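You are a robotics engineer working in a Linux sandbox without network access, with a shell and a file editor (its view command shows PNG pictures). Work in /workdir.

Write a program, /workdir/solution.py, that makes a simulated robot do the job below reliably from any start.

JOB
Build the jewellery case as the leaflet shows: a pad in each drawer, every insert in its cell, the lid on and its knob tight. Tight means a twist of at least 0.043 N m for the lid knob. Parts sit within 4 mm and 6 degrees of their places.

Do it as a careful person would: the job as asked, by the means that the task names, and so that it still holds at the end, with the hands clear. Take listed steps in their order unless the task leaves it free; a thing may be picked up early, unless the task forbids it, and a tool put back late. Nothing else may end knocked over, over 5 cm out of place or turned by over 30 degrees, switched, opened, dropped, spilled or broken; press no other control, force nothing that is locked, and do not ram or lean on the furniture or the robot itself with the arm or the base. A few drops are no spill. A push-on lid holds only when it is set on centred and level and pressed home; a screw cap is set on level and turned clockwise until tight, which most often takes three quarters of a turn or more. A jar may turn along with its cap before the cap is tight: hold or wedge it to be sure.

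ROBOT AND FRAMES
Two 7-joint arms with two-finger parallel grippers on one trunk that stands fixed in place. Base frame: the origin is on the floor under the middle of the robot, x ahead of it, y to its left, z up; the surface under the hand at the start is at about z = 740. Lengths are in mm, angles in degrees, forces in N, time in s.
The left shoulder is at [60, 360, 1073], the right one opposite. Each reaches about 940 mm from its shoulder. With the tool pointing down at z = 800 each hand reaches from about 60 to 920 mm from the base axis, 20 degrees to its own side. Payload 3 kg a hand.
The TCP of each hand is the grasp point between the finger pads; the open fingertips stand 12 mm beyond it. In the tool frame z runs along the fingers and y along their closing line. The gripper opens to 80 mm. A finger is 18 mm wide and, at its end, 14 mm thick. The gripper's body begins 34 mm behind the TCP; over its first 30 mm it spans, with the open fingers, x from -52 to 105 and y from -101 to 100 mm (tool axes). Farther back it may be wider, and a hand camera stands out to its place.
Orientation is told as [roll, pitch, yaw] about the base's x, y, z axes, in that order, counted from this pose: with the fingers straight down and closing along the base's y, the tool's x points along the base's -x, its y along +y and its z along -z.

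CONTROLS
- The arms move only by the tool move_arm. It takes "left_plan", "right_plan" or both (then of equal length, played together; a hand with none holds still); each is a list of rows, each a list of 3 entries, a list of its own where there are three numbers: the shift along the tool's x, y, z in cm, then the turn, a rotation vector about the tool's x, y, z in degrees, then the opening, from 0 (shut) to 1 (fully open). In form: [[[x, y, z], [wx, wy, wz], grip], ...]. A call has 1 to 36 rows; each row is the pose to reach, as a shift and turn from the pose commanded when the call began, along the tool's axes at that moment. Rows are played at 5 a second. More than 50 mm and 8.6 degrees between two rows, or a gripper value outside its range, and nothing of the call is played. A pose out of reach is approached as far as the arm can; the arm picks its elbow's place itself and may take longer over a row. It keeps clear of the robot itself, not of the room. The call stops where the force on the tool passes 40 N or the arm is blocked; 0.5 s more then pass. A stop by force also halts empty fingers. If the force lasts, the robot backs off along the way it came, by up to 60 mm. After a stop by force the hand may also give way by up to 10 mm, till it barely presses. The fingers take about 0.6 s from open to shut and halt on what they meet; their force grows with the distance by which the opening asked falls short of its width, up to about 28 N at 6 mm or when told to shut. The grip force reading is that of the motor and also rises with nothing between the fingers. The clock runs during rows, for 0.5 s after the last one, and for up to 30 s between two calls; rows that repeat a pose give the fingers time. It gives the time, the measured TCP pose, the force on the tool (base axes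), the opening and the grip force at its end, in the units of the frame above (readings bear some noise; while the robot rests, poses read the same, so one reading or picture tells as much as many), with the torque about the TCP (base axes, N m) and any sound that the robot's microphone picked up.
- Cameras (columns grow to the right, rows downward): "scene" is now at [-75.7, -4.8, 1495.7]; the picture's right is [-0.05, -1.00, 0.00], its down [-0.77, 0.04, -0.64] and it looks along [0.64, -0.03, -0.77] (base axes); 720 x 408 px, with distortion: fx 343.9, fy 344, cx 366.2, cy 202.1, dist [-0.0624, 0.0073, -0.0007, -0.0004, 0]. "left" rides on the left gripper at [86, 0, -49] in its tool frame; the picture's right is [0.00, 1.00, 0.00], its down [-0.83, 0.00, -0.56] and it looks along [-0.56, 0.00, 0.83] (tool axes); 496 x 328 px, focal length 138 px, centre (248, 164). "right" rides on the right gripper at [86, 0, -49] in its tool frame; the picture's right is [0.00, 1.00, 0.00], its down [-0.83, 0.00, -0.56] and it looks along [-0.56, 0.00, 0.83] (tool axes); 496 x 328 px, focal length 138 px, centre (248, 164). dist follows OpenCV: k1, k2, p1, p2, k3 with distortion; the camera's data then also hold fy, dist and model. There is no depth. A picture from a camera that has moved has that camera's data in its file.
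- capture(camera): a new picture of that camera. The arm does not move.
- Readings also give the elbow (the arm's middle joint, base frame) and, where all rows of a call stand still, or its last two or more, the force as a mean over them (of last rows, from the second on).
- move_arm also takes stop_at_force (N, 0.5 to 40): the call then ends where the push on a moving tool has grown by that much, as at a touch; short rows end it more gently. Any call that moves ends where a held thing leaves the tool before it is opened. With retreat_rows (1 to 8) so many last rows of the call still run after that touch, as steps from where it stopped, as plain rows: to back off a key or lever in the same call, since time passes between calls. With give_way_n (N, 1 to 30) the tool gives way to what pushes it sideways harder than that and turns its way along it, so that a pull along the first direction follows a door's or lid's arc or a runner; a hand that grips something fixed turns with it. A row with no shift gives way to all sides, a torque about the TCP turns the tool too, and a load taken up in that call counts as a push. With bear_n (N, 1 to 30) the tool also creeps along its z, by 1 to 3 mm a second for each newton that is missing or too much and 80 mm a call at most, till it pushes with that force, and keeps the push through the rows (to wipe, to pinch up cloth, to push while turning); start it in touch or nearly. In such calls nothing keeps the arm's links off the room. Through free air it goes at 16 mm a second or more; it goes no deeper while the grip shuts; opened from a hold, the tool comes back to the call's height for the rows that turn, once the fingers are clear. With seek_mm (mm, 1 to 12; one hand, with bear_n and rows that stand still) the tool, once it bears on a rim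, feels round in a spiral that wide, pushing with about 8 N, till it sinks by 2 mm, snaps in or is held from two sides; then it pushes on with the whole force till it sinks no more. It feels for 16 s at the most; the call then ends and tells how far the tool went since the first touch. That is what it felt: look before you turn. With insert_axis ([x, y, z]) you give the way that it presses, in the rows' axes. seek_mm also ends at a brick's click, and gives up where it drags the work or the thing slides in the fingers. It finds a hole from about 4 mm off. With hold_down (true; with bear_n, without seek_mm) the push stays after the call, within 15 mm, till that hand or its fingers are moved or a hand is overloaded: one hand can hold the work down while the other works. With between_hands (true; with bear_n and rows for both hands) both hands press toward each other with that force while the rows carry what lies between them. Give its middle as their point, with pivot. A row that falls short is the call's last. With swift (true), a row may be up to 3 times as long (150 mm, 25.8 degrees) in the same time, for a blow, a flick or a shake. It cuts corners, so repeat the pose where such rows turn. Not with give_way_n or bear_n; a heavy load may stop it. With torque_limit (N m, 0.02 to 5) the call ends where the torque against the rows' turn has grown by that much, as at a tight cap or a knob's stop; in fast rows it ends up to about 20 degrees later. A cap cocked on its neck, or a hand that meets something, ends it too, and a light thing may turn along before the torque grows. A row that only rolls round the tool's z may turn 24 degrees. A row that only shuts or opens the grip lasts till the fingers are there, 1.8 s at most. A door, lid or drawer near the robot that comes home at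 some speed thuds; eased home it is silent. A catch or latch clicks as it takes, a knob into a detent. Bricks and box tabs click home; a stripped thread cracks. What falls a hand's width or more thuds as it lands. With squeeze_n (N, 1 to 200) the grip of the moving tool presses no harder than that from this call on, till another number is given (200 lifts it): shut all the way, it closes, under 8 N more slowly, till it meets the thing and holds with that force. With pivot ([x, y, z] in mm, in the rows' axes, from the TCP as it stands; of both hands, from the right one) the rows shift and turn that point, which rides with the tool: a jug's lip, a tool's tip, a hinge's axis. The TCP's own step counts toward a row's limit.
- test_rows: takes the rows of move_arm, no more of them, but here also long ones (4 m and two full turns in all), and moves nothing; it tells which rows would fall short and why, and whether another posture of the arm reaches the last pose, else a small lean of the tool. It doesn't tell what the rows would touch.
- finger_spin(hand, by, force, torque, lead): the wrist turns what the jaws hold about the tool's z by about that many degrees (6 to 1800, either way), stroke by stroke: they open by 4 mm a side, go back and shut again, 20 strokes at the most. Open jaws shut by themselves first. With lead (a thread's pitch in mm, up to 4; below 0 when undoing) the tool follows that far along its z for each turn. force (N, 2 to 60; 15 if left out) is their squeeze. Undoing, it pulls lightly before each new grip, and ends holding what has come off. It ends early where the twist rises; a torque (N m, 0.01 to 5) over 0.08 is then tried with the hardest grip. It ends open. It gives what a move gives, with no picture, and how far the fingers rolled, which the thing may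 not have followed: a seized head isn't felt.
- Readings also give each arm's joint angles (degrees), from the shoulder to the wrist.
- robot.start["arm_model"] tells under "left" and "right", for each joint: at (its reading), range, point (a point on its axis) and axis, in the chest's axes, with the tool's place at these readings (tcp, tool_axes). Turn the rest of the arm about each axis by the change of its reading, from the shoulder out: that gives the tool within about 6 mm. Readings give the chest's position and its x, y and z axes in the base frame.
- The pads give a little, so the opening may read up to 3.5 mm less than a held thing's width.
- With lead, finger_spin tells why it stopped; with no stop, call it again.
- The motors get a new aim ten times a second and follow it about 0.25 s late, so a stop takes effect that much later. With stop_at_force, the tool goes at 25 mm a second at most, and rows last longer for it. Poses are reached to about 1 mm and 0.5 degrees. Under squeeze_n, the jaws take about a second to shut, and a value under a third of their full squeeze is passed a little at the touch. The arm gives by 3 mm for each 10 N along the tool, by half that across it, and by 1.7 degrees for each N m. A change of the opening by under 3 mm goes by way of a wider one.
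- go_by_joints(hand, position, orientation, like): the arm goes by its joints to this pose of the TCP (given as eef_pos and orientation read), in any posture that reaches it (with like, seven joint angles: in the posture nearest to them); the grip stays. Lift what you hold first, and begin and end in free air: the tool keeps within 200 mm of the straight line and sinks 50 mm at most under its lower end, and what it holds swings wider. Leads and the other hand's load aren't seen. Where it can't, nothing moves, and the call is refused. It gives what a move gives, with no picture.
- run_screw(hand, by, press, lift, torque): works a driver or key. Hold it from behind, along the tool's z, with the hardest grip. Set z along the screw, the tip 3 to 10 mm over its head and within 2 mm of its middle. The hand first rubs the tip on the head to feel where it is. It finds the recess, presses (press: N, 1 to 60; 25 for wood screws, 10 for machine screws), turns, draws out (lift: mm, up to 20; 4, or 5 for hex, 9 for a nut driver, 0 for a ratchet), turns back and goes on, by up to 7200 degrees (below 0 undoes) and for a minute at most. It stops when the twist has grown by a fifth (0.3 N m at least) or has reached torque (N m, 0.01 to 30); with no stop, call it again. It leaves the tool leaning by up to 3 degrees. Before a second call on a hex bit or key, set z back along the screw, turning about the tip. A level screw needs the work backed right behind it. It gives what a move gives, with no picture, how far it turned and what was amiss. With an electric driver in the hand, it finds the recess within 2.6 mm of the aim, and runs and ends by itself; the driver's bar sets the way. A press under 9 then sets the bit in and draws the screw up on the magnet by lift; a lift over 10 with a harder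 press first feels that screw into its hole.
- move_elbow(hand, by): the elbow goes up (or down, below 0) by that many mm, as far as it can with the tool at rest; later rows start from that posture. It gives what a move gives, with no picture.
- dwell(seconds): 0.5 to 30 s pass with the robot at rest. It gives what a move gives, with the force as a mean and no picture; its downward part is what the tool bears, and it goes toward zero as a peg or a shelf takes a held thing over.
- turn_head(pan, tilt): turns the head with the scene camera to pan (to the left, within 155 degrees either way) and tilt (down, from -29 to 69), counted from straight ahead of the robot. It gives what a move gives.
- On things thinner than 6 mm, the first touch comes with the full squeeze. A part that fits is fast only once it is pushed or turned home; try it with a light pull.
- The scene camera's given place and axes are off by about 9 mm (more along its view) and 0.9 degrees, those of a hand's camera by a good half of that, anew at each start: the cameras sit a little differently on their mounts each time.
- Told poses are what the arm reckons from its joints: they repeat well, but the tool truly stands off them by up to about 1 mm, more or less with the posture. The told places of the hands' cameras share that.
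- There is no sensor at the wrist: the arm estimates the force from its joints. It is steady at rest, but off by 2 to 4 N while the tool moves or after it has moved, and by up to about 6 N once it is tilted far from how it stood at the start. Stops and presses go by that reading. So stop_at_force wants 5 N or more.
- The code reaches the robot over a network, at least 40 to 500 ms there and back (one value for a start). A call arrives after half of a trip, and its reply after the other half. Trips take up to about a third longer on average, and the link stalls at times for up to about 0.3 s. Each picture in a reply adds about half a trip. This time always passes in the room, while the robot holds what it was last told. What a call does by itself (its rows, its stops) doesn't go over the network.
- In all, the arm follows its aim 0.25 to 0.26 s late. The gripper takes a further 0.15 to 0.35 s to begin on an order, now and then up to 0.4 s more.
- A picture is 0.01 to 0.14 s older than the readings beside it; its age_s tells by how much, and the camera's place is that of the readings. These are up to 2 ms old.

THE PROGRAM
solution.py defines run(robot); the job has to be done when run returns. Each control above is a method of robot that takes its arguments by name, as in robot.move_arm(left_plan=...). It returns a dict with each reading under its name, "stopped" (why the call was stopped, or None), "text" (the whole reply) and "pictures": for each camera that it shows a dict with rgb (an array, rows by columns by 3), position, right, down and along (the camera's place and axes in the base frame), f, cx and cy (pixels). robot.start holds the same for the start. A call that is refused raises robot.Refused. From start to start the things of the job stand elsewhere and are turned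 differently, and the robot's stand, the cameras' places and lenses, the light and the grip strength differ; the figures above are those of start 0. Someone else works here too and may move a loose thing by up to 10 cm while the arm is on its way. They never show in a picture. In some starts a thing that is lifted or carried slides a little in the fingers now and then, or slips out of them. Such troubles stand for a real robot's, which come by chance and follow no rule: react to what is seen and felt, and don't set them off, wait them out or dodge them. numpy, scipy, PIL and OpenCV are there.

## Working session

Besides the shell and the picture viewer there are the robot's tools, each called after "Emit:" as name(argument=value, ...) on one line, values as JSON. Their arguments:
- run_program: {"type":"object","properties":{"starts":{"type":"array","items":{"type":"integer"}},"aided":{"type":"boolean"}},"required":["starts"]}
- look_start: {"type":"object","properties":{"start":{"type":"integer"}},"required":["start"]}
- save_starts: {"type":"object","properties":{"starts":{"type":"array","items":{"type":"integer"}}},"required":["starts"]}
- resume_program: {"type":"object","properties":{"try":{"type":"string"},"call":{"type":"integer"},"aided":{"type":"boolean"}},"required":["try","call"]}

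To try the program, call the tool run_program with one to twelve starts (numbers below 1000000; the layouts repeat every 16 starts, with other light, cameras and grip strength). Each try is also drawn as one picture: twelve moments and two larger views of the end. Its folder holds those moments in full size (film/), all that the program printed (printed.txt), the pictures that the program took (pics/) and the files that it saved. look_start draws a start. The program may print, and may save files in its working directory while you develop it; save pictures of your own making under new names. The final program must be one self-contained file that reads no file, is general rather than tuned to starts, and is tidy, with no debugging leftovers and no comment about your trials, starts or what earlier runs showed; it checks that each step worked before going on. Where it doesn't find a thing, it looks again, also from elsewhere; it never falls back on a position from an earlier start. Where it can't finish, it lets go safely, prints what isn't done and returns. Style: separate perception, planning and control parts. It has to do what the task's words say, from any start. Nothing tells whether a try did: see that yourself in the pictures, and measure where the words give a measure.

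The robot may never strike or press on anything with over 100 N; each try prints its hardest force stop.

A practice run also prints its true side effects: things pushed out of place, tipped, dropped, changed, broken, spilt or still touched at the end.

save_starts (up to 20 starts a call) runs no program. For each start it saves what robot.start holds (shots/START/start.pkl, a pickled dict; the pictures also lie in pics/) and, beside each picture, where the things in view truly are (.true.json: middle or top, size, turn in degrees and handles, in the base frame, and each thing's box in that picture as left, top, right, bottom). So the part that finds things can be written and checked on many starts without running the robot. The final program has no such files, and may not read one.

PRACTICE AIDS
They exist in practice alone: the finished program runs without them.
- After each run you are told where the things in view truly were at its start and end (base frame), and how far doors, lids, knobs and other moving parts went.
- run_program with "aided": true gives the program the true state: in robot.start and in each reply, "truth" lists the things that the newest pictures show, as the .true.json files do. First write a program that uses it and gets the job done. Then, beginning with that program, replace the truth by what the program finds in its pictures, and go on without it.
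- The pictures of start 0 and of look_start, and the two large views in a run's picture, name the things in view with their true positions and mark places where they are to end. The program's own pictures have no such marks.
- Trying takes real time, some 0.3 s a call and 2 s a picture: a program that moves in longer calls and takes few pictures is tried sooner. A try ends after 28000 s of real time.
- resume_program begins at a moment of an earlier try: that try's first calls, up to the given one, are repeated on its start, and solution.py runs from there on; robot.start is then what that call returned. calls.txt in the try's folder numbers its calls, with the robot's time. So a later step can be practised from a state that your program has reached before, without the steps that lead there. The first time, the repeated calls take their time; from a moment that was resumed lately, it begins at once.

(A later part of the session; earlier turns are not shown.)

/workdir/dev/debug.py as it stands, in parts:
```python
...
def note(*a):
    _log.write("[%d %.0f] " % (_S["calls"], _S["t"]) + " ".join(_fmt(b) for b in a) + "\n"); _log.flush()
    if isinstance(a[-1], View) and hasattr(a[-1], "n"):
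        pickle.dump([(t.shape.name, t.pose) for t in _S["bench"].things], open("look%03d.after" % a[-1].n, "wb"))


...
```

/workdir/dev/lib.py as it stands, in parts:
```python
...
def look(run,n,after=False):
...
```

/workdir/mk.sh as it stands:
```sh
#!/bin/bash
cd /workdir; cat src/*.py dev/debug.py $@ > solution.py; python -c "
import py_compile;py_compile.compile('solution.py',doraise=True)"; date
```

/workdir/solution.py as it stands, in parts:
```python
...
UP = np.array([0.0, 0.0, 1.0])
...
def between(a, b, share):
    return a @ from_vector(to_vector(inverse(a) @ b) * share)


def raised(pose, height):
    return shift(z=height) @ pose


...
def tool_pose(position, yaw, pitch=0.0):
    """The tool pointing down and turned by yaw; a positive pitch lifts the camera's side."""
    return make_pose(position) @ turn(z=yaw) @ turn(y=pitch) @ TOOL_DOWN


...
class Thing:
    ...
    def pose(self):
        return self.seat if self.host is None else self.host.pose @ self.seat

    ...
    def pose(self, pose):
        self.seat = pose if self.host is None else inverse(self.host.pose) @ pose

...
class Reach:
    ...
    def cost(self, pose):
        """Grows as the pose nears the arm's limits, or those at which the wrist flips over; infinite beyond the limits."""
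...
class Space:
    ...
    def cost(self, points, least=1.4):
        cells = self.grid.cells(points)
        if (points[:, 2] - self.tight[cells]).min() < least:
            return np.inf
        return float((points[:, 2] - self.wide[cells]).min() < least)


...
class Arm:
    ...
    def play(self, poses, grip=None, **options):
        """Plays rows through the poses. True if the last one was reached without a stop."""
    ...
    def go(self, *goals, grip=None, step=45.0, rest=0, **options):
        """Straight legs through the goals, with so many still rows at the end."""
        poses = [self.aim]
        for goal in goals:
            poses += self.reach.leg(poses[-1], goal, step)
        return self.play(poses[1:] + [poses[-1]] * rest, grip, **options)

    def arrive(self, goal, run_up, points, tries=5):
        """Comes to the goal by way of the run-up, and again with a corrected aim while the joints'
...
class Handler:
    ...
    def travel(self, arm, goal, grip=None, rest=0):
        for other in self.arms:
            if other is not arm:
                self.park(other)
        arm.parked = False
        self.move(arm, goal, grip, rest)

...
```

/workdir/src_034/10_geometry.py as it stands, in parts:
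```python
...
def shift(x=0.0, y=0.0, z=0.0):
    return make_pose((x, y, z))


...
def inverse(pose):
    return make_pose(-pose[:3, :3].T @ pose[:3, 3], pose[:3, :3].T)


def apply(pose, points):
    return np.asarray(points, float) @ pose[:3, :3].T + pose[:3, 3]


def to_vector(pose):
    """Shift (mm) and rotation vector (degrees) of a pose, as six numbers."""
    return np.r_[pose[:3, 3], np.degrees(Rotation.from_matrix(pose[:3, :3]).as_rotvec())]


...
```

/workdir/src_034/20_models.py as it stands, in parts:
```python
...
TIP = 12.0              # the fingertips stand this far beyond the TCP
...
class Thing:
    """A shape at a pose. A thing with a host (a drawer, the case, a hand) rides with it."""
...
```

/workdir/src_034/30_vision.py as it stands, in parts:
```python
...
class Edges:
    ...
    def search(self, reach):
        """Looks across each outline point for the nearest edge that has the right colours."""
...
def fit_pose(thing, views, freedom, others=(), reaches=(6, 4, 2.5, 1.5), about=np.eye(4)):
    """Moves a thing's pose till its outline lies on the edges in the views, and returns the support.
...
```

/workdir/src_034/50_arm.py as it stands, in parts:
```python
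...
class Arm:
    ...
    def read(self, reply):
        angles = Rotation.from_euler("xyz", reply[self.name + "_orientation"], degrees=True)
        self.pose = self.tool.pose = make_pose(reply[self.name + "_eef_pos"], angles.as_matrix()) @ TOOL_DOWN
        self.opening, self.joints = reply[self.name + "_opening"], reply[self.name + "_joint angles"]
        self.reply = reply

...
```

View /workdir/tmp/o.png

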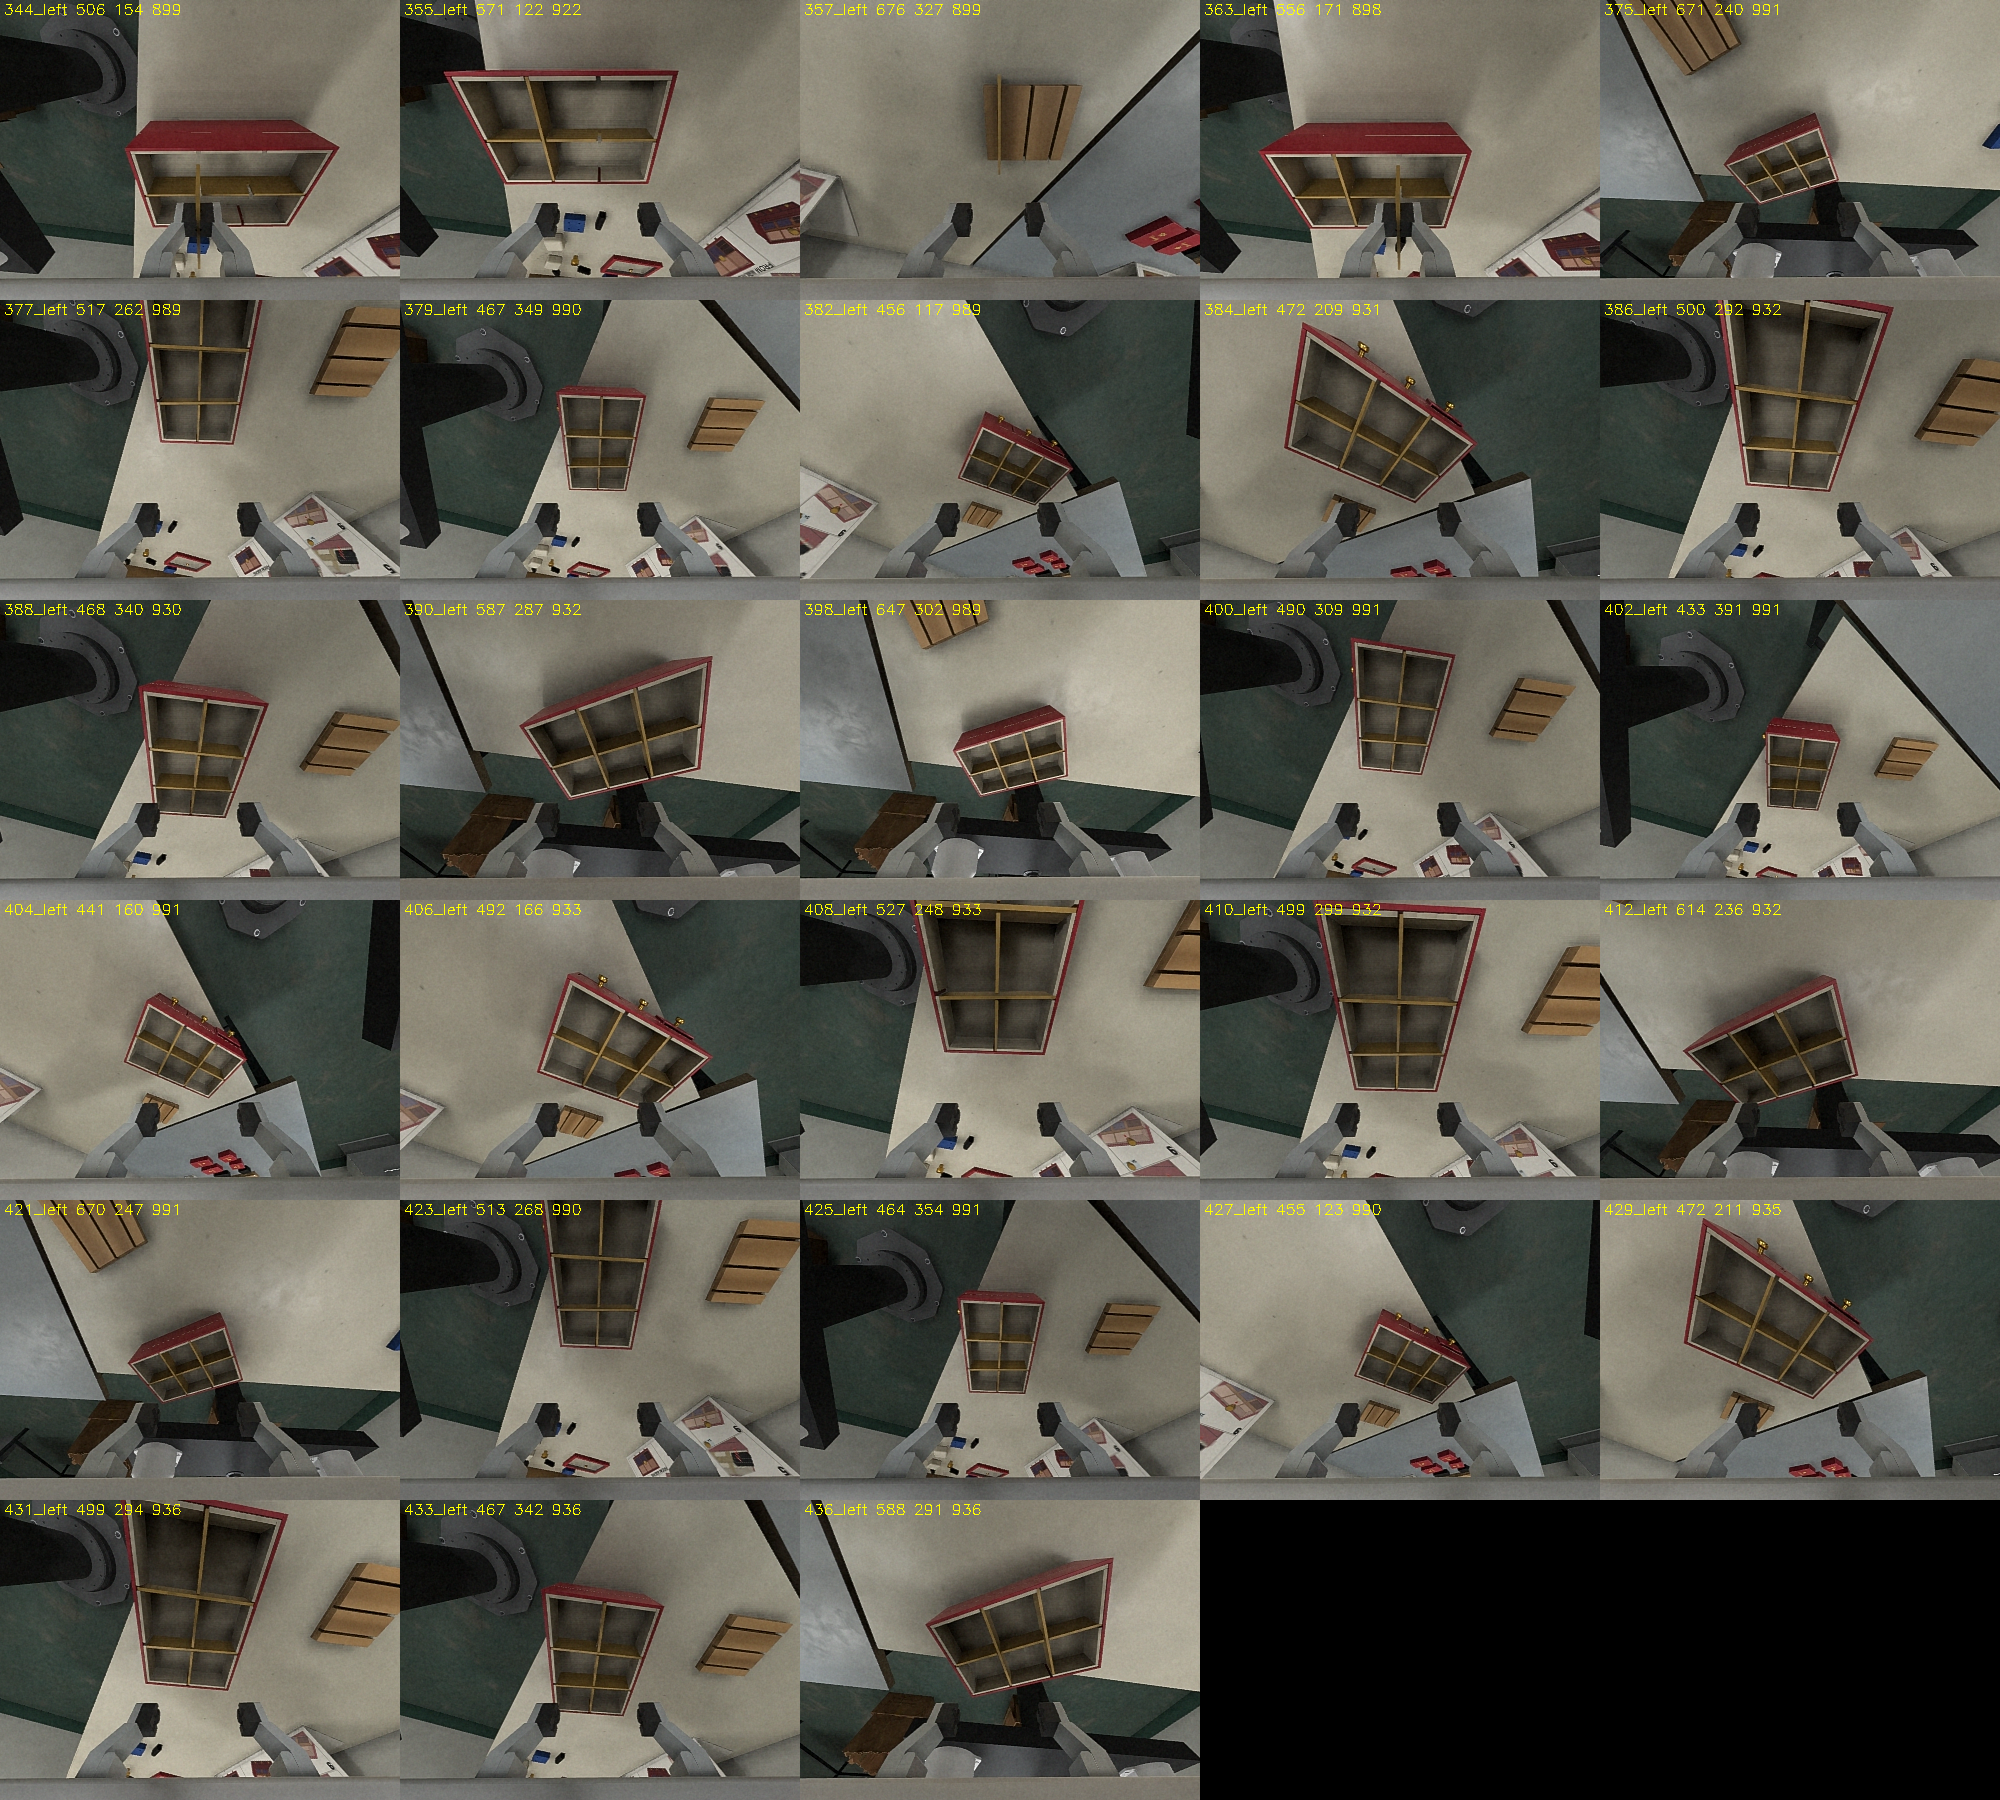

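```bash
cd /workdir && python - <<'E'
import cv2,numpy as np,json
ims=[]
for n,(x0,y0,x1,y1) in ((344,(168,110,408,280)),(363,(100,110,340,280)),(408,(140,0,380,170)),(386,(140,20,380,190))):
    im=cv2.imread(f'runs/038_start151/pics/{n}_left.png')[y0:y1,x0:x1]; ims.append(cv2.resize(im,None,fx=4,fy=4,interpolation=cv2.INTER_CUBIC))
cv2.imwrite('tmp/o.png',np.vstack([np.hstack(ims[:2]),np.hstack(ims[2:])]))
E
grep -h -A9 "grip short divider [12]" runs/03[4-7]*/log.txt | grep -E "seek|short [0-9-]" | awk '{print $3,$4}' | sort | uniq -c | sort -k3 -n | tail -30; grep -h " seek " runs/03[0-7]*/log.txt | cut -c1-260 | tail -30
```

```text
      1 short -0.11
      1 short -0.03
      2 short -0.01
      1 short 0.08
      1 short 0.12
      1 short 0.14
      1 short 0.15
      2 short 0.17
      2 short 0.22
      1 short 0.24
      5 short 0.28
      2 short 0.29
      1 short 0.30
      1 short 0.31
      2 short 0.34
      1 short 0.36
      4 short 0.38
      1 short 0.39
      2 short 0.41
      1 short 0.46
      1 short 0.49
      1 short 0.54
      1 short 0.58
      1 short 0.59
      1 short 0.60
      2 short 0.69
      1 short 0.73
      1 short 0.79
      1 short 3.48
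      1 short 5.03
[290 622] seek [582.7  35.8 802.8] [3.8 3.1 6.7] (left joints allow a turn about the tool's z of: [190.0, -210.0],the left tool went since the first touch: [0.1, -2.2, -0.3])
[297 626] seek [521.2  54.4 827.8] [-3.3 -0.2  9.3] (left joints allow a turn about the tool's z of: [100.0, -300.0],the left tool went since the first touch: [1.4, 0.3, -4.1])
[67 193] seek [492.1 266.2 781.3] [-0.1  1.4  7.1] (left joints allow a turn about the tool's z of: [260.0, -160.0],the left tool went since the first touch: [2.2, -2.0, -1.9])
[281 570] seek [563.5 -19.8 803.2] [-1.3  5.4  8.1] (left joints allow a turn about the tool's z of: [190.0, -200.0],the left tool went since the first touch: [3.3, 0.8, -0.2])
[293 585] seek [521.   56.5 804.9] [-0.3  0.9  1.9] (left joints allow a turn about the tool's z of: [100.0, -300.0],the left tool went since the first touch: [0.2, 0.5, -9.2],stopped in row 8 (left hand): it sank and bears again, or is held from two sides; th
[280 566] seek [541.2 -19.6 816.8] [-6.1  1.  10.3] (left joints allow a turn about the tool's z of: [100.0, -290.0],the left tool went since the first touch: [2.7, 2.2, -4.0])
[300 664] seek [585.7  28.8 802.3] [-1.1  0.9  7.9] (left joints allow a turn about the tool's z of: [160.0, -240.0],the left tool went since the first touch: [-1.0, -1.8, -0.6])
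[271 557] seek [492.9 -84.  805.1] [-1.1 -0.6  3. ] (left joints allow a turn about the tool's z of: [200.0, -200.0],the left tool went since the first touch: [-0.4, 1.1, -11.3],stopped in row 8 (left hand): it sank and bears again, or is held from two sides; 
[500 1040] seek [561.9  15.3 835.6] [-2.3 -2.5 13. ] (right joints allow a turn about the tool's z of: [190.0, -200.0],the right tool went since the first touch: [-0.8, -2.6, -2.4])
[425 977] seek [511.2 129.7 819.5] [4.6 1.5 9.4] (left joints allow a turn about the tool's z of: [50.0, -310.0],the left tool went since the first touch: [-1.6, -3.3, -4.1])
[246 493] seek [582.1 -26.5 825.7] [ 1.  -4.1  6.3] (left joints allow a turn about the tool's z of: [140.0, -250.0],the left tool went since the first touch: [-1.7, -1.9, -2.0])
[374 799] seek [577.9 -62.2 805. ] [-1.2  0.3  1.2] (left joints allow a turn about the tool's z of: [270.0, -120.0],the left tool went since the first touch: [-0.4, 0.4, -6.6],stops so far: 1, the hardest at 52 N,stopped in row 8 (left hand): it sank and bear
```

View /workdir/tmp/o.png

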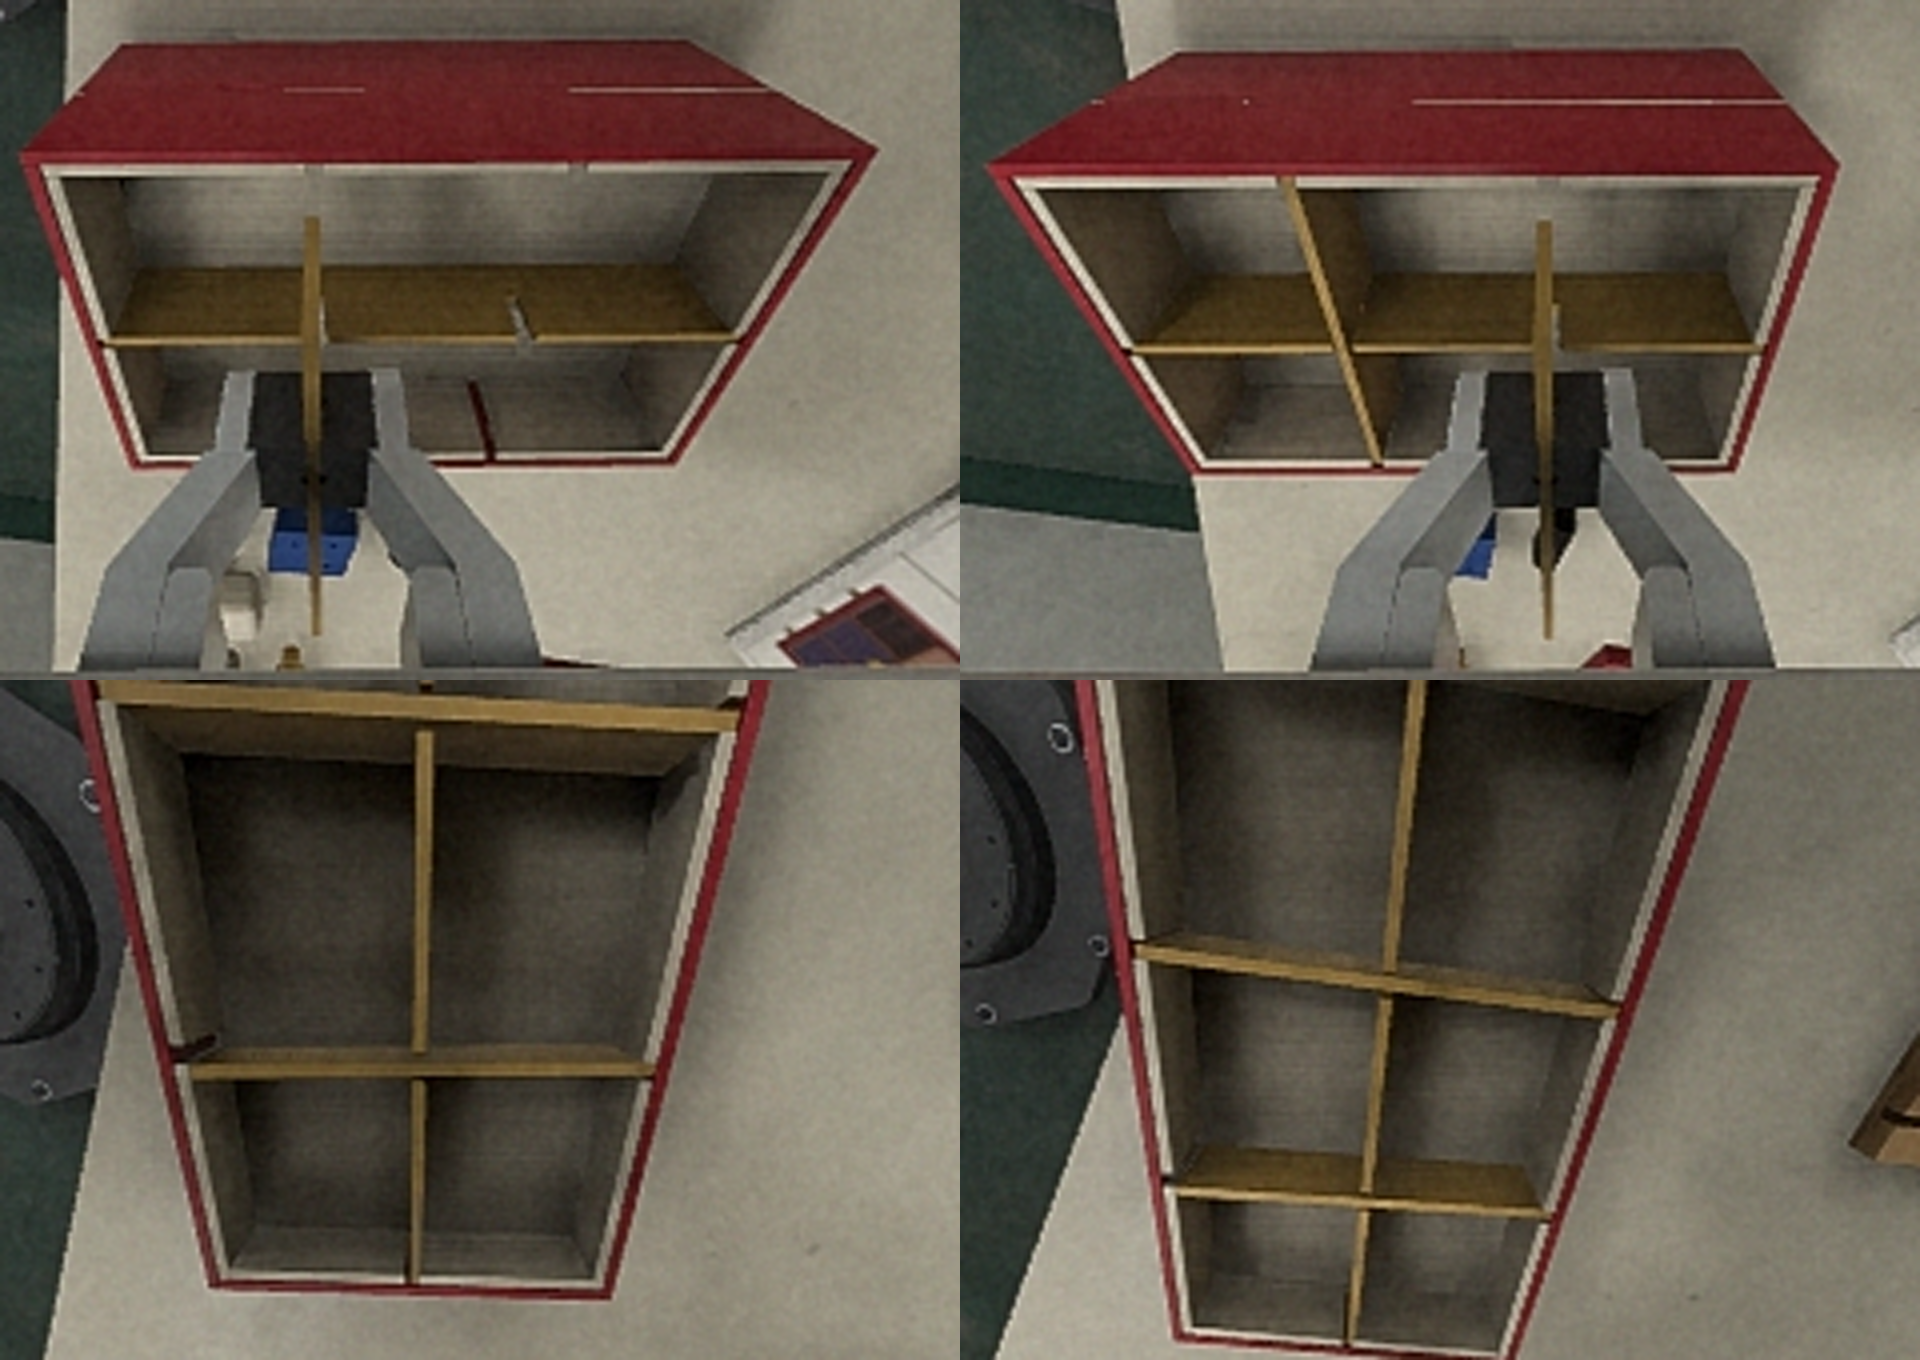

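```bash
cd /workdir && for f in $(grep -l " seek " runs/03[0-7]*/log.txt); do echo "== $f"; grep -B9 -A3 " seek " $f | grep -v "CHECKPOINT\|standing" | cut -c1-120 | grep -A12 "grip.*divider\|measure case" ; done | head -170
```

```text
== runs/030_start82/log.txt
[281 583] grip long divider 1.70 2.40 36.00
[283 591] JOINTS left (5,32,26,112,-21,40,-43)
[283 591] measure case 0.98 [ 0.25 -0.15 -0.   -0.   -0.    0.05] v54
[284 593] arrive [0.73 0.69 0.25]
[285 595] arrive [0.39 0.47 0.24]
[286 597] arrive [0.76 0.17 0.55]
[287 598] arrive [0.39 0.5  0.54]
[288 600] arrive [0.73 0.14 0.66]
[289 603] feel [ -0.   -0.  -44.1] [ -0.5  -0.7 -14.8] [ 0.4  0.  -0.8] True
[290 622] seek [582.7  35.8 802.8] [3.8 3.1 6.7] (left joints allow a turn about the tool's z of: [190.0, -210.0],the le
[291 622] short 0.10
[295 630] feel [  0.    0.  -38.7] [ -0.4   0.1 -35.2] [0.3 2.1 1.6] True
[295 630] excess long divider 0.50
== runs/030_start84/log.txt
[290 595] grip short divider 1.80 2.40 29.10
[293 603] JOINTS left (-3,26,35,125,-27,35,-127)
[293 603] measure case 0.88 [-0.06 -0.19 -0.    0.   -0.    0.33] v53
[294 605] arrive [0.56 0.11 0.26]
[295 607] arrive [0.29 0.25 0.22]
[296 609] feel [ -0.    -0.   -43.87] [  0.9   0.  -10.6] [ 0.5 -1.9  0.1] True
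[297 626] seek [521.2  54.4 827.8] [-3.3 -0.2  9.3] (left joints allow a turn about the tool's z of: [100.0, -300.0],the
[298 627] short 25.59
[300 634] feel [ -0.55  -0.17 -23.7 ] [  0.7  -0.1 -21. ] [0.9 2.8 5. ] False
== runs/030_start90/log.txt
== runs/030_start92/log.txt
[273 535] grip short divider 1.60 2.40 35.20
[276 544] JOINTS left (27,31,10,109,-9,39,-45)
[276 544] measure case 0.52 [ 0.99  0.15  0.    0.   -0.    0.21] v46
[277 546] arrive [0.45 0.39 0.46]
[278 547] arrive [0.43 0.37 0.13]
[279 549] arrive [0.18 0.07 0.43]
[280 551] feel [ -0.    -0.   -43.66] [  0.    0.3 -11.6] [-1.3  0.5 -0.2] True
[281 570] seek [563.5 -19.8 803.2] [-1.3  5.4  8.1] (left joints allow a turn about the tool's z of: [190.0, -200.0],the
[282 571] short -0.00
[286 578] feel [  0.     0.   -38.49] [  0.7  -0.2 -34.5] [-0.4  0.3  1.3] True
[286 578] excess short divider 0.99
== runs/032_start100/log.txt
[284 563] grip short divider 1.60 2.40 41.60
[287 571] JOINTS left (-16,32,48,124,-39,39,-119)
[287 571] measure case 0.85 [-0.17 -0.01  0.01  0.   -0.    0.31] v49
[288 572] arrive [1.01 0.87 0.37]
[289 574] arrive [0.09 0.38 0.7 ]
[290 576] arrive [0.71 0.15 0.36]
[291 578] arrive [0.25 0.25 0.77]
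[292 581] feel [ -0.   -0.  -44.5] [ -0.3  -0.2 -29.6] [-1.1  0.5 -0.7] True
[293 585] STOPPED stopped in row 8 (left hand): it sank and bears again, or is held from two sides; the commanded pose i
[293 585] seek [521.   56.5 804.9] [-0.3  0.9  1.9] (left joints allow a turn about the tool's z of: [100.0, -300.0],the
[293 585] short 3.60
[297 593] feel [  0.     0.   -38.59] [ -0.2  -0.5 -35.2] [-1.5 -0.1  1.1] True
[297 593] excess short divider 0.39
== runs/032_start93/log.txt
[270 526] grip long divider 1.90 2.40 19.90
[273 536] JOINTS left (14,31,24,112,-20,39,-126)
[273 536] measure case 0.97 [-0.36  0.    0.    0.    0.   -0.  ] v47
[274 538] arrive [0.18 0.74 0.24]
[275 540] arrive [0.26 0.38 0.34]
[276 541] arrive [0.59 0.47 0.83]
[277 543] arrive [0.89 0.22 0.45]
[278 545] arrive [0.39 0.22 0.34]
[279 548] feel [ -0.   -0.  -44.2] [ -0.7  -0.3 -24.2] [-1.1 -0.5  0.7] True
[280 566] seek [541.2 -19.6 816.8] [-6.1  1.  10.3] (left joints allow a turn about the tool's z of: [100.0, -290.0],the
[281 566] short 12.80
[284 578] feel [ -0.73  -0.44 -25.8 ] [ -0.5  -0.8 -23.9] [-1.7 -2.2  2.9] False
== runs/033_start114/log.txt
[291 626] grip short divider 2.00 2.40 20.10
[293 633] JOINTS left (-5,38,40,109,-34,44,-64)
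[293 633] measure case 0.91 [ 0.02 -0.42  0.    0.    0.   -0.14] v59
[294 635] arrive [0.19 0.59 0.09]
[295 637] arrive [0.29 0.46 0.32]
[296 639] arrive [0.44 0.63 0.12]
[297 641] arrive [0.6 0.3 0.7]
[298 642] arrive [0.25 0.44 0.21]
[299 645] feel [ -0.    -0.   -43.79] [  0.   -1.5 -13.2] [-3.7 -1.9 -0.2] True
[300 664] seek [585.7  28.8 802.3] [-1.1  0.9  7.9] (left joints allow a turn about the tool's z of: [160.0, -240.0],the
[301 665] short -0.14
[305 673] feel [  0.     0.   -39.39] [  1.4   0.1 -35.6] [-3.6 -1.8  0.3] True
[305 673] excess short divider 0.79
== runs/033_start120/log.txt
[263 534] grip short divider 1.80 2.40 32.90
[265 542] JOINTS left (31,30,15,111,-12,39,-35)
[265 542] measure case 0.95 [-0.02 -0.02  0.    0.    0.   -0.18] v48
[266 544] arrive [0.58 0.45 0.44]
[267 546] arrive [0.3  0.68 0.38]
[268 548] arrive [0.75 0.06 0.22]
[269 550] arrive [0.31 0.08 0.58]
[270 553] feel [ -0.    -0.   -43.69] [  0.4   0.2 -26.2] [-0.1  0.  -0.1] True
[271 557] STOPPED stopped in row 8 (left hand): it sank and bears again, or is held from two sides; the commanded pose i
[271 557] seek [492.9 -84.  805.1] [-1.1 -0.6  3. ] (left joints allow a turn about the tool's z of: [200.0, -200.0],the
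[271 557] short 2.87
[275 566] feel [  0.     0.   -38.49] [ -0.1  -1.2 -35. ] [0.4 0.3 1.9] True
[275 566] excess short divider 0.49
== runs/036_start115/log.txt
[493 1012] measure case 0.81 [ 0.18 -0.26  0.01  0.   -0.   -0.04] v85
[494 1014] arrive [0.31 0.9  0.76]
[495 1016] arrive [0.39 0.66 0.41]
[496 1018] arrive [0.61 0.59 0.56]
[497 1019] arrive [0.47 0.4  0.21]
[498 1021] arrive [0.61 0.5  0.21]
[499 1022] feel [ -0.    -0.   -19.48] [ 0.  -0.2 -2.9] [-1.2 -1.   1.3] True
[500 1040] seek [561.9  15.3 835.6] [-2.3 -2.5 13. ] (right joints allow a turn about the tool's z of: [190.0, -200.0],t
[501 1040] short 11.38
[503 1048] feel [  0.87   0.   -25.24] [  0.6   0.1 -23.4] [-0.8 -1.2  3. ] True
== runs/036_start116/log.txt
[421 954] measure case 0.80 [ 1.04 -1.14 -0.01  0.   -0.   -0.27] v70
[422 956] arrive [0.78 0.5  0.26]
[423 958] arrive [0.23 0.3  0.66]
[424 959] feel [ -0.   -0.  -11.3] [ 0.3 -0.4 -9.1] [0.7 0.4 5. ] False
[425 977] seek [511.2 129.7 819.5] [4.6 1.5 9.4] (left joints allow a turn about the tool's z of: [50.0, -310.0],the lef
[426 978] short -1.59
[430 986] feel [  0.    0.  -38.6] [  0.3   0.2 -35. ] [1.9 1.6 1.9] True
[430 986] excess stud pad 0.60
== runs/037_start138/log.txt
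[236 455] grip long divider 1.80 2.40 35.10
[239 464] JOINTS left (8,38,30,103,-26,45,-81)
[239 464] measure case 0.97 [ 0.35  2.03 -0.   -0.   -0.    0.99] v42
[240 466] arrive [0.73 0.32 0.11]
[241 468] arrive [1.31 0.31 0.79]
[242 469] arrive [0.52 0.93 0.48]
[243 471] arrive [0.41 0.91 0.38]
[244 473] arrive [0.43 0.14 0.76]
[245 476] feel [ -0.   -0.  -43.8] [  0.4  -0.3 -15.9] [-0.9 -0.1 -0.5] True
[246 493] seek [582.1 -26.5 825.7] [ 1.  -4.1  6.3] (left joints allow a turn about the tool's z of: [140.0, -250.0],the
[247 494] short 22.40
[248 497] STOPPED stopped in row 15 (left hand): the force on the tool passed its limit at 52 N (the readings are from a
--
[367 783] JOINTS left (42,36,-4,99,3,44,23)
[367 783] measure case 0.90 [ 0.27 -0.27  0.01  0.   -0.    0.07] v72
[368 785] arrive [0.32 0.66 0.25]
[369 787] arrive [0.39 0.32 0.23]
[370 789] arrive [0.38 1.31 0.23]
[371 791] arrive [0.19 0.43 0.53]
[372 792] arrive [0.33 0.26 0.13]
[373 796] feel [ -0.    -0.   -43.96] [ -0.1   0.2 -29.9] [-0.9  1.3 -3.1] True
[374 799] STOPPED stopped in row 8 (left hand): it sank and bears again, or is held from two sides; the commanded pose i
[374 799] seek [577.9 -62.2 805. ] [-1.2  0.3  1.2] (left joints allow a turn about the tool's z of: [270.0, -120.0],the
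[374 799] short 2.87
[378 807] feel [  0.    0.  -39.1] [  0.7  -0.5 -35.1] [-1.4  0.6  0.1] True
[378 807] excess short divider 1.00
```

```bash
cd /workdir && sed -n '/^class Edges/,$p' src/30_vision.py
```

```text
class Edges:
    """Points on the visible outlines of a thing's model, and where the picture shows them."""

    def __init__(self, view, thing, others=(), spacing=3.0):
        self.view, self.thing = view, thing
        found = [self._outline(index, solid, spacing) for index, solid in enumerate(thing.shape.outlined)]
        found = [part for part in found if part is not None] or [np.zeros((0, 6))]
        table = np.concatenate(found)
        pixels = view.project(apply(thing.pose, table[:, :3]))
        inside = view.holds(pixels, 4)
        table, pixels = table[inside], pixels[inside]
        scene = [thing] + view.hand + [other for other in others if other is not thing and not other.carried]
        scene += [then for other, then in view.carried.items() if other is not thing]
        steps = np.array([-0.05, 0.05, -1.8, 1.8])[:, None, None]
        depths, colours = view.first_hits((pixels + steps * table[:, 3:5]).reshape(-1, 2), scene)
        depths, colours = depths.reshape(4, -1), colours.reshape(4, -1)
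        own_depth = view.depth(apply(thing.pose, table[:, :3]))
        own_colour = np.array([solid.colour for solid in thing.shape.outlined])[table[:, 5].astype(int)]
        keep = ((depths[0] > own_depth - 1.0) & (colours[0] == own_colour) & (colours[1] != own_colour)
                & (depths[1] > own_depth - 1.0) & (colours != "hand").all(axis=0)
                & (colours[2] == colours[0]) & (colours[3] == colours[1])
                & ~((colours[1] == "dark") & (thing.shape is DRAWER)))
        self.points, self.normals = table[keep, :3], table[keep, 3:5]
        self.inner, self.outer = colours[0][keep], colours[1][keep]
        self.seen, self.weights = pixels[keep], np.zeros(keep.sum())

    def _outline(self, index, solid, spacing):
        """Rows of: point in the thing's frame, outward normal in the picture, index of the solid."""
        view = self.view
        corners = apply(self.thing.pose, solid.vertices)
        depth = view.depth(corners)
        if depth.min() < 5 or solid.colour == "hand":
            return None
        flat = view.project(corners)
        first = cv2.convexHull(flat.astype(np.float32), returnPoints=False).ravel()
        second = np.roll(first, -1)
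        along = flat[second] - flat[first]
        length = np.linalg.norm(along, axis=1) + 1e-9
        ends = np.cumsum(length)
        marks = np.arange(spacing / 2, min(ends[-1], 4000), spacing)
        side = np.searchsorted(ends, marks)
        along = along / length[:, None]
        to_end = ends[side] - marks
        sharp = (along * np.roll(along, -1, axis=0)).sum(axis=1) < 0.8
        clear = ~((sharp[side] & (to_end < 1.2)) | (np.roll(sharp, 1)[side] & (length[side] - to_end < 1.2)))
        side, share = side[clear], 1 - to_end[clear] / length[side[clear]]
        a, b = first[side], second[side]
        share = share * depth[a] / (share * depth[a] + (1 - share) * depth[b])
        points = solid.vertices[a] + share[:, None] * (solid.vertices[b] - solid.vertices[a])
        return np.c_[points, along[side, 1], -along[side, 0], np.full(len(a), index)]

    def search(self, reach):
        """Looks across each outline point for the nearest edge that has the right colours."""
        view, normals = self.view, self.normals
        if not len(normals):
            return self
        pixels = view.project(apply(self.thing.pose, self.points))
        offsets = np.arange(-np.ceil(reach) - 2, np.ceil(reach) + 2.1, 0.5)
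        line = pixels[:, None] + offsets[None, :, None] * normals[:, None]
        sideways = np.c_[-normals[:, 1], normals[:, 0]][:, None]
        slope = sum(sample(view.gradients[k], line + t * sideways) * normals[:, k, None, None]
                    for k in (0, 1) for t in (-0.8, 0.8)) / 2
        strength = np.linalg.norm(slope, axis=2)
        red_side = ((self.outer == "red") * 1.0 - (self.inner == "red")) * (self.inner != "wood") * (self.outer != "wood")
        reddening = (slope[..., 0] - slope[..., 1:].mean(axis=2)) * red_side[:, None]
        strength = np.where(red_side[:, None] != 0, 3 * reddening.clip(0), strength)
        agreement = np.zeros_like(strength)
        for name, colour in view.colours.items():
            profile = sample(colour, line)
            drop = np.roll(profile, 3, axis=1) - np.roll(profile, -4, axis=1)
            rise = np.roll(profile, -3, axis=1) - np.roll(profile, 4, axis=1)
            agreement = np.maximum(agreement, np.where((self.inner == name)[:, None], drop, 0))
            agreement = np.maximum(agreement, np.where((self.outer == name)[:, None], rise, 0))
        plain = ~np.isin(self.inner, list(view.colours)) & ~np.isin(self.outer, list(view.colours))
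        agreement[plain] = np.where(self.inner[plain, None] == "pillow", 0.6 + 0.4 * (slope[plain].sum(axis=2) < 0), 0.3)
        peak = (strength >= np.roll(strength, 1, axis=1)) & (strength > np.roll(strength, -1, axis=1))
        usable = peak & (np.abs(offsets) <= reach) & view.holds(line, 1.5)
        quality = usable * soft(agreement, 0.15, 0.6) * soft(strength, 0.015, 0.12)
        best = (quality * np.exp(-0.5 * (offsets / reach) ** 2)).argmax(axis=1).clip(2, len(offsets) - 3)
        rows = np.arange(len(best))
        near = np.stack([strength[rows, best + k] for k in range(-2, 3)], axis=1)
        curve = near @ np.array([2, -1, -2, -1, 2]) / 7
        fine = np.clip(-(near @ np.arange(-2, 3) / 10) / np.minimum(curve, -1e-6), -1, 1) * 0.5
        self.seen = pixels + (offsets[best] + fine)[:, None] * normals
        self.weights = quality[rows, best]
        return self

    def residuals(self):
        """Distances in pixels from the model's outline to the edges found."""
        return ((self.seen - self.view.project(apply(self.thing.pose, self.points))) * self.normals).sum(axis=1)

    def jacobians(self, about=np.eye(4)):
        """How the outline moves with a frame on the thing and with the camera, each in its own axes."""
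        to_camera = inverse(self.view.pose) @ self.thing.pose
        local = apply(to_camera, self.points)
        rate = np.c_[self.normals, -(self.normals * local[:, :2]).sum(axis=1) / local[:, 2]]
        rate *= self.view.f / local[:, 2:]
        own = rate @ (to_camera @ about)[:3, :3]
        return (np.c_[own, np.radians(np.cross(apply(inverse(about), self.points), own))],
                -np.c_[rate, np.radians(np.cross(local, rate))])

    def robust_weights(self, scale):
        return self.weights / (1 + (self.residuals() / scale) ** 2) ** 2


def support(sets, tolerance=1.3):
    """The share of an outline that has edges close by: along the thing or across it, whichever is less."""
    close = np.concatenate([(np.abs(edges.residuals()) < tolerance) & (edges.weights > 0.1) for edges in sets])
    across = np.concatenate([np.abs(edges.jacobians()[0][:, :2]).argmax(axis=1) for edges in sets])
    if len(close) < 8:
        return 0.0
    return min((close[across == k].sum() + 6 * close.mean()) / ((across == k).sum() + 6) for k in (0, 1))


def fit_pose(thing, views, freedom, others=(), reaches=(6, 4, 2.5, 1.5), about=np.eye(4)):
    """Moves a thing's pose till its outline lies on the edges in the views, and returns the support.

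    freedom gives the spread allowed in each of the six coordinates of a frame on the thing."""
    start, prior = thing.pose @ about, 1 / np.maximum(freedom, 1e-3) ** 2
    for reach in reaches:
        sets = [Edges(view, thing, others).search(reach) for view in views]
        for scale in (reach, reach / 2, reach / 3):
            normal, pull = np.diag(prior), -prior * to_vector(inverse(start) @ thing.pose @ about)
            for edges in sets:
                rate, weights = edges.jacobians(about)[0], edges.robust_weights(scale)
                normal = normal + (rate.T * weights) @ rate
                pull = pull + (rate.T * weights) @ edges.residuals()
            thing.pose = thing.pose @ about @ from_vector(np.linalg.solve(normal, pull)) @ inverse(about)
    return support(sets)
```

```bash
cd /workdir && cat > tmp/dv.py <<'E'
exec(open('/workdir/dev/lib.py').read())
import re
np.set_printoptions(precision=2,suppress=True,linewidth=200)
out=[]
for f in sorted(glob.glob('/workdir/runs/03[02-7]*/log.txt')):
    run=f.split('/')[-2]; L=open(f).read().split('\n')
    for i,l in enumerate(L):
        if re.search(r'grip (long|short) divider [12]\.',l):
            blk=L[i:i+16]; m=[b for b in blk if 'measure case' in b]
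            fe=[b for b in blk if ' feel ' in b and '-4' in b.split(']')[1]]
            if not m or not fe: continue
            n=int(m[0].split(' v')[-1])
            try: v,th=look(run,n,True)
            except Exception as e: continue
            d=[t for t in th if t.carried]
            if not d: continue
            d=d[0]; v.carried={d:Thing(d.shape,d.pose)}
            seat=d.seat.copy(); about=inverse(seat)@shift(z=TIP/2)
            sh=fit_pose(d,[v],np.array((3,0.6,4,0.3,3,0.8)),[t for t in th if t is not d],(5,3,2,1.5),about)
            dv=to_vector(inverse(shift(z=TIP/2))@d.seat@inverse(seat)@shift(z=TIP/2))
            ends=np.array([(s*d.shape.size[0]/2,0,14) for s in(-1,1)]); e0=apply(seat,ends); e1=apply(d.seat,ends); o=np.argsort(-e0[:,0])
            went=np.array(fe[0].split('[')[3].split(']')[0].split(),float); lat=went@v.tool[:3,:3]
            arr=[b for b in blk if ' arrive ' in b][-1].split('arrive')[1]
            bad=any(' seek ' in b for b in blk)
            out.append((run,d.shape.name[0],sh,*dv,*(e1-e0)[o,1],lat[0],lat[1],went[2],bad,arr))
            if bad or len(out)%12==0: print(run,n,d.shape.name[:5],'%.2f'%sh,dv,'ends y',(e1-e0)[o,1],'drift',lat[:2],went[2],arr,'BAD'*bad,flush=True)
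pickle.dump(out,open('/workdir/tmp/dv.pkl','wb'))
A=np.array([o[2:14] for o in out if not o[14]],float); print(len(A),A.mean(0),A.std(0))
E
timeout 550 python tmp/dv.py
```

```text
030_start82 54 long  1.00 [ 0.38  0.12  0.38  0.    0.   -0.05] ends y [0.05 0.18] drift [-0.72 -0.47] -14.8  [0.73 0.14 0.66] BAD
030_start84 53 short 0.00 [ 0.12  0.09 -0.   -0.    0.02  0.09] ends y [ 0.14 -0.02] drift [0.91 0.05] -10.6  [0.29 0.25 0.22] BAD
030_start84 61 short 0.00 [ 0.22  0.06  0.18 -0.   -0.    0.06] ends y [ 0.09 -0.01] drift [-0.18  0.01] -40.6  [0.25 0.24 0.01] 
030_start88 49 short 0.00 [ 0.26  0.05  0.23 -0.01  0.06  0.05] ends y [ 0.08 -0.01] drift [-1.1   0.03] -40.7  [0.16 0.16 0.12] 
030_start92 46 short 1.00 [-0.32 -0.46  0.7   0.03 -0.23 -0.43] ends y [-0.69  0.07] drift [ 0.28 -0.07] -11.6  [0.18 0.07 0.43] BAD
030_start92 49 short 0.00 [-0.74 -0.42  0.26  0.02 -0.19 -0.41] ends y [-0.64  0.08] drift [-0.14  0.19] -40.1  [0.28 0.06 0.65] 
032_start100 49 short 0.00 [ 0.12  0.01  0.   -0.    0.02  0.01] ends y [ 0.01 -0.  ] drift [-0.36  0.42] -29.6  [0.25 0.25 0.77] BAD
032_start103 57 short 0.00 [ 0.13 -0.06  0.    0.    0.03 -0.05] ends y [-0.09  0.01] drift [-0.48  0.51] -40.2  [0.17 0.23 0.35] 
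032_start93 47 long  1.00 [ 0.93 -0.07  0.52 -0.   -0.38 -0.07] ends y [-0.17  0.03] drift [-0.75  0.38] -24.2  [0.39 0.22 0.34] BAD
032_start95 45 short 0.00 [ 0.1   0.06  0.01 -0.    0.02  0.06] ends y [ 0.1  -0.01] drift [-0.6   0.41] -41.7  [0.15 0.14 0.58] 
032_start99 45 short 1.00 [ 0.14  0.09  0.08 -0.    0.01  0.09] ends y [ 0.14 -0.02] drift [0.13 0.1 ] -40.5  [0.28 0.09 0.3 ] 
033_start109 118 short 0.00 [ 0.35 -0.09  0.29  0.    0.   -0.09] ends y [-0.13  0.02] drift [-0.87  0.46] -40.2  [0.2  0.27 0.36] 
033_start113 54 short 0.00 [-0.  0. -0.  0.  0.  0.] ends y [ 0. -0.] drift [-0.3   0.06] -41.0  [0.29 0.17 0.55] 
033_start114 59 short 0.00 [ 1.12 -0.02  1.35 -0.   -0.07 -0.02] ends y [-0.03  0.  ] drift [-1.28  0.7 ] -13.2  [0.25 0.44 0.21] BAD
033_start120 48 short 0.00 [ 0.27  0.01  0.   -0.    0.06  0.01] ends y [ 0.02 -0.  ] drift [0.24 0.4 ] -26.2  [0.31 0.08 0.58] BAD
034_start106 88 short 0.00 [ 0.12  0.07  0.33 -0.01 -0.07  0.07] ends y [ 0.11 -0.01] drift [ 0.38 -0.25] -40.8  [0.2  0.3  0.24] 
036_start119 69 short 0.00 [ 0.24  0.1  -0.   -0.01  0.06  0.1 ] ends y [ 0.16 -0.02] drift [ 0.41 -0.43] -40.9  [0.3  0.1  0.24] 
036_start125 45 short 0.00 [-0.22 -0.16 -0.   -0.    0.02 -0.16] ends y [-0.25  0.03] drift [-0.74  0.27] -40.5  [0.24 0.12 0.18] 
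037_start124 46 short 1.00 [ 0.15 -0.24  0.    0.01  0.03 -0.23] ends y [-0.36  0.05] drift [-0.43 -0.77] -40.7  [0.15 0.14 0.15] 
037_start132 51 short 0.00 [-0.03  0.02 -0.    0.01  0.04  0.02] ends y [ 0.03 -0.01] drift [0.33 0.99] -41.3  [0.24 0.12 0.59] 
037_start136 46 short 0.00 [-0.13 -0.07 -0.    0.   -0.02 -0.06] ends y [-0.1   0.01] drift [-1.04  0.06] -41.3  [0.34 0.31 0.6 ] 
037_start138 42 long  0.73 [ 0.    0.02  5.92  0.   -2.59  0.12] ends y [ 0.18 -0.15] drift [0.05 0.58] -15.9  [0.43 0.14 0.76] BAD
037_start138 72 short 1.00 [-0.04 -0.08 -0.   -0.01 -0.01 -0.08] ends y [-0.13  0.02] drift [0.02 0.15] -29.9  [0.33 0.26 0.13] BAD
170 [  0.49   0.16  -0.03   0.2    0.    -0.    -0.03  -0.05  -0.    -0.1    0.15 -40.49] [0.48 0.32 0.14 0.52 0.01 0.23 0.09 0.21 0.11 0.41 0.43 0.86]
```

```bash
cd /workdir && cp solution.py tmp/final_038.py && cat > dev/e9.py <<'E'

def experiment(b):
    arm = b.arms[0]; rng = np.random.default_rng(int(abs(arm.pose[0, 3] * 1000 + arm.pose[1, 3] * 77)))
    P = np.array([(31, 0, 24), (-71, 0, 24)], float); n = 0
    def err(goal):
        e = (apply(arm.pose, P) - apply(goal, P)) @ goal[:3, :3]
        return np.array([e[0, 0], e[0, 1], e[1, 1]])
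    def slow(d):
        start = arm.aim; c = int(np.ceil(d / 2.5))
        arm.play([raised(start, -d * k / c) for k in range(1, c + 1)], stop_at_force=15)
    while n < 5:
        goal = tool_pose((rng.uniform(480, 650), rng.uniform(-100, 120), 870), rng.uniform(-170, 40))
        if arm.reach.cost(goal) > 0.5: continue
        n += 1
        b.travel(arm, raised(goal, 30), 3); 
        arm.go(raised(goal, 5), rest=3)
        arm.arrive(goal, 10 * UP, P); e0 = err(goal)
        slow(8); e1 = err(goal); slow(4); e2 = err(goal)
        note("A", e0, e1, e2)
        arm.go(raised(goal, 30)); arm.go(raised(goal, 5), rest=3)
        aim = goal
        for k in range(5):
            arm.go(raised(aim, 8), step=10); slow(8); e1 = err(goal)
            if np.abs(e1).max() < 0.35: break
            aim = aim @ between(np.eye(4), inverse(arm.pose) @ goal, 0.8)
        slow(4); e2 = err(goal); slow(4)
        note("B", k, e1, e2, err(goal))
E
./mk.sh dev/e9.py
```

```text
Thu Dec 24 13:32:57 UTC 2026
```

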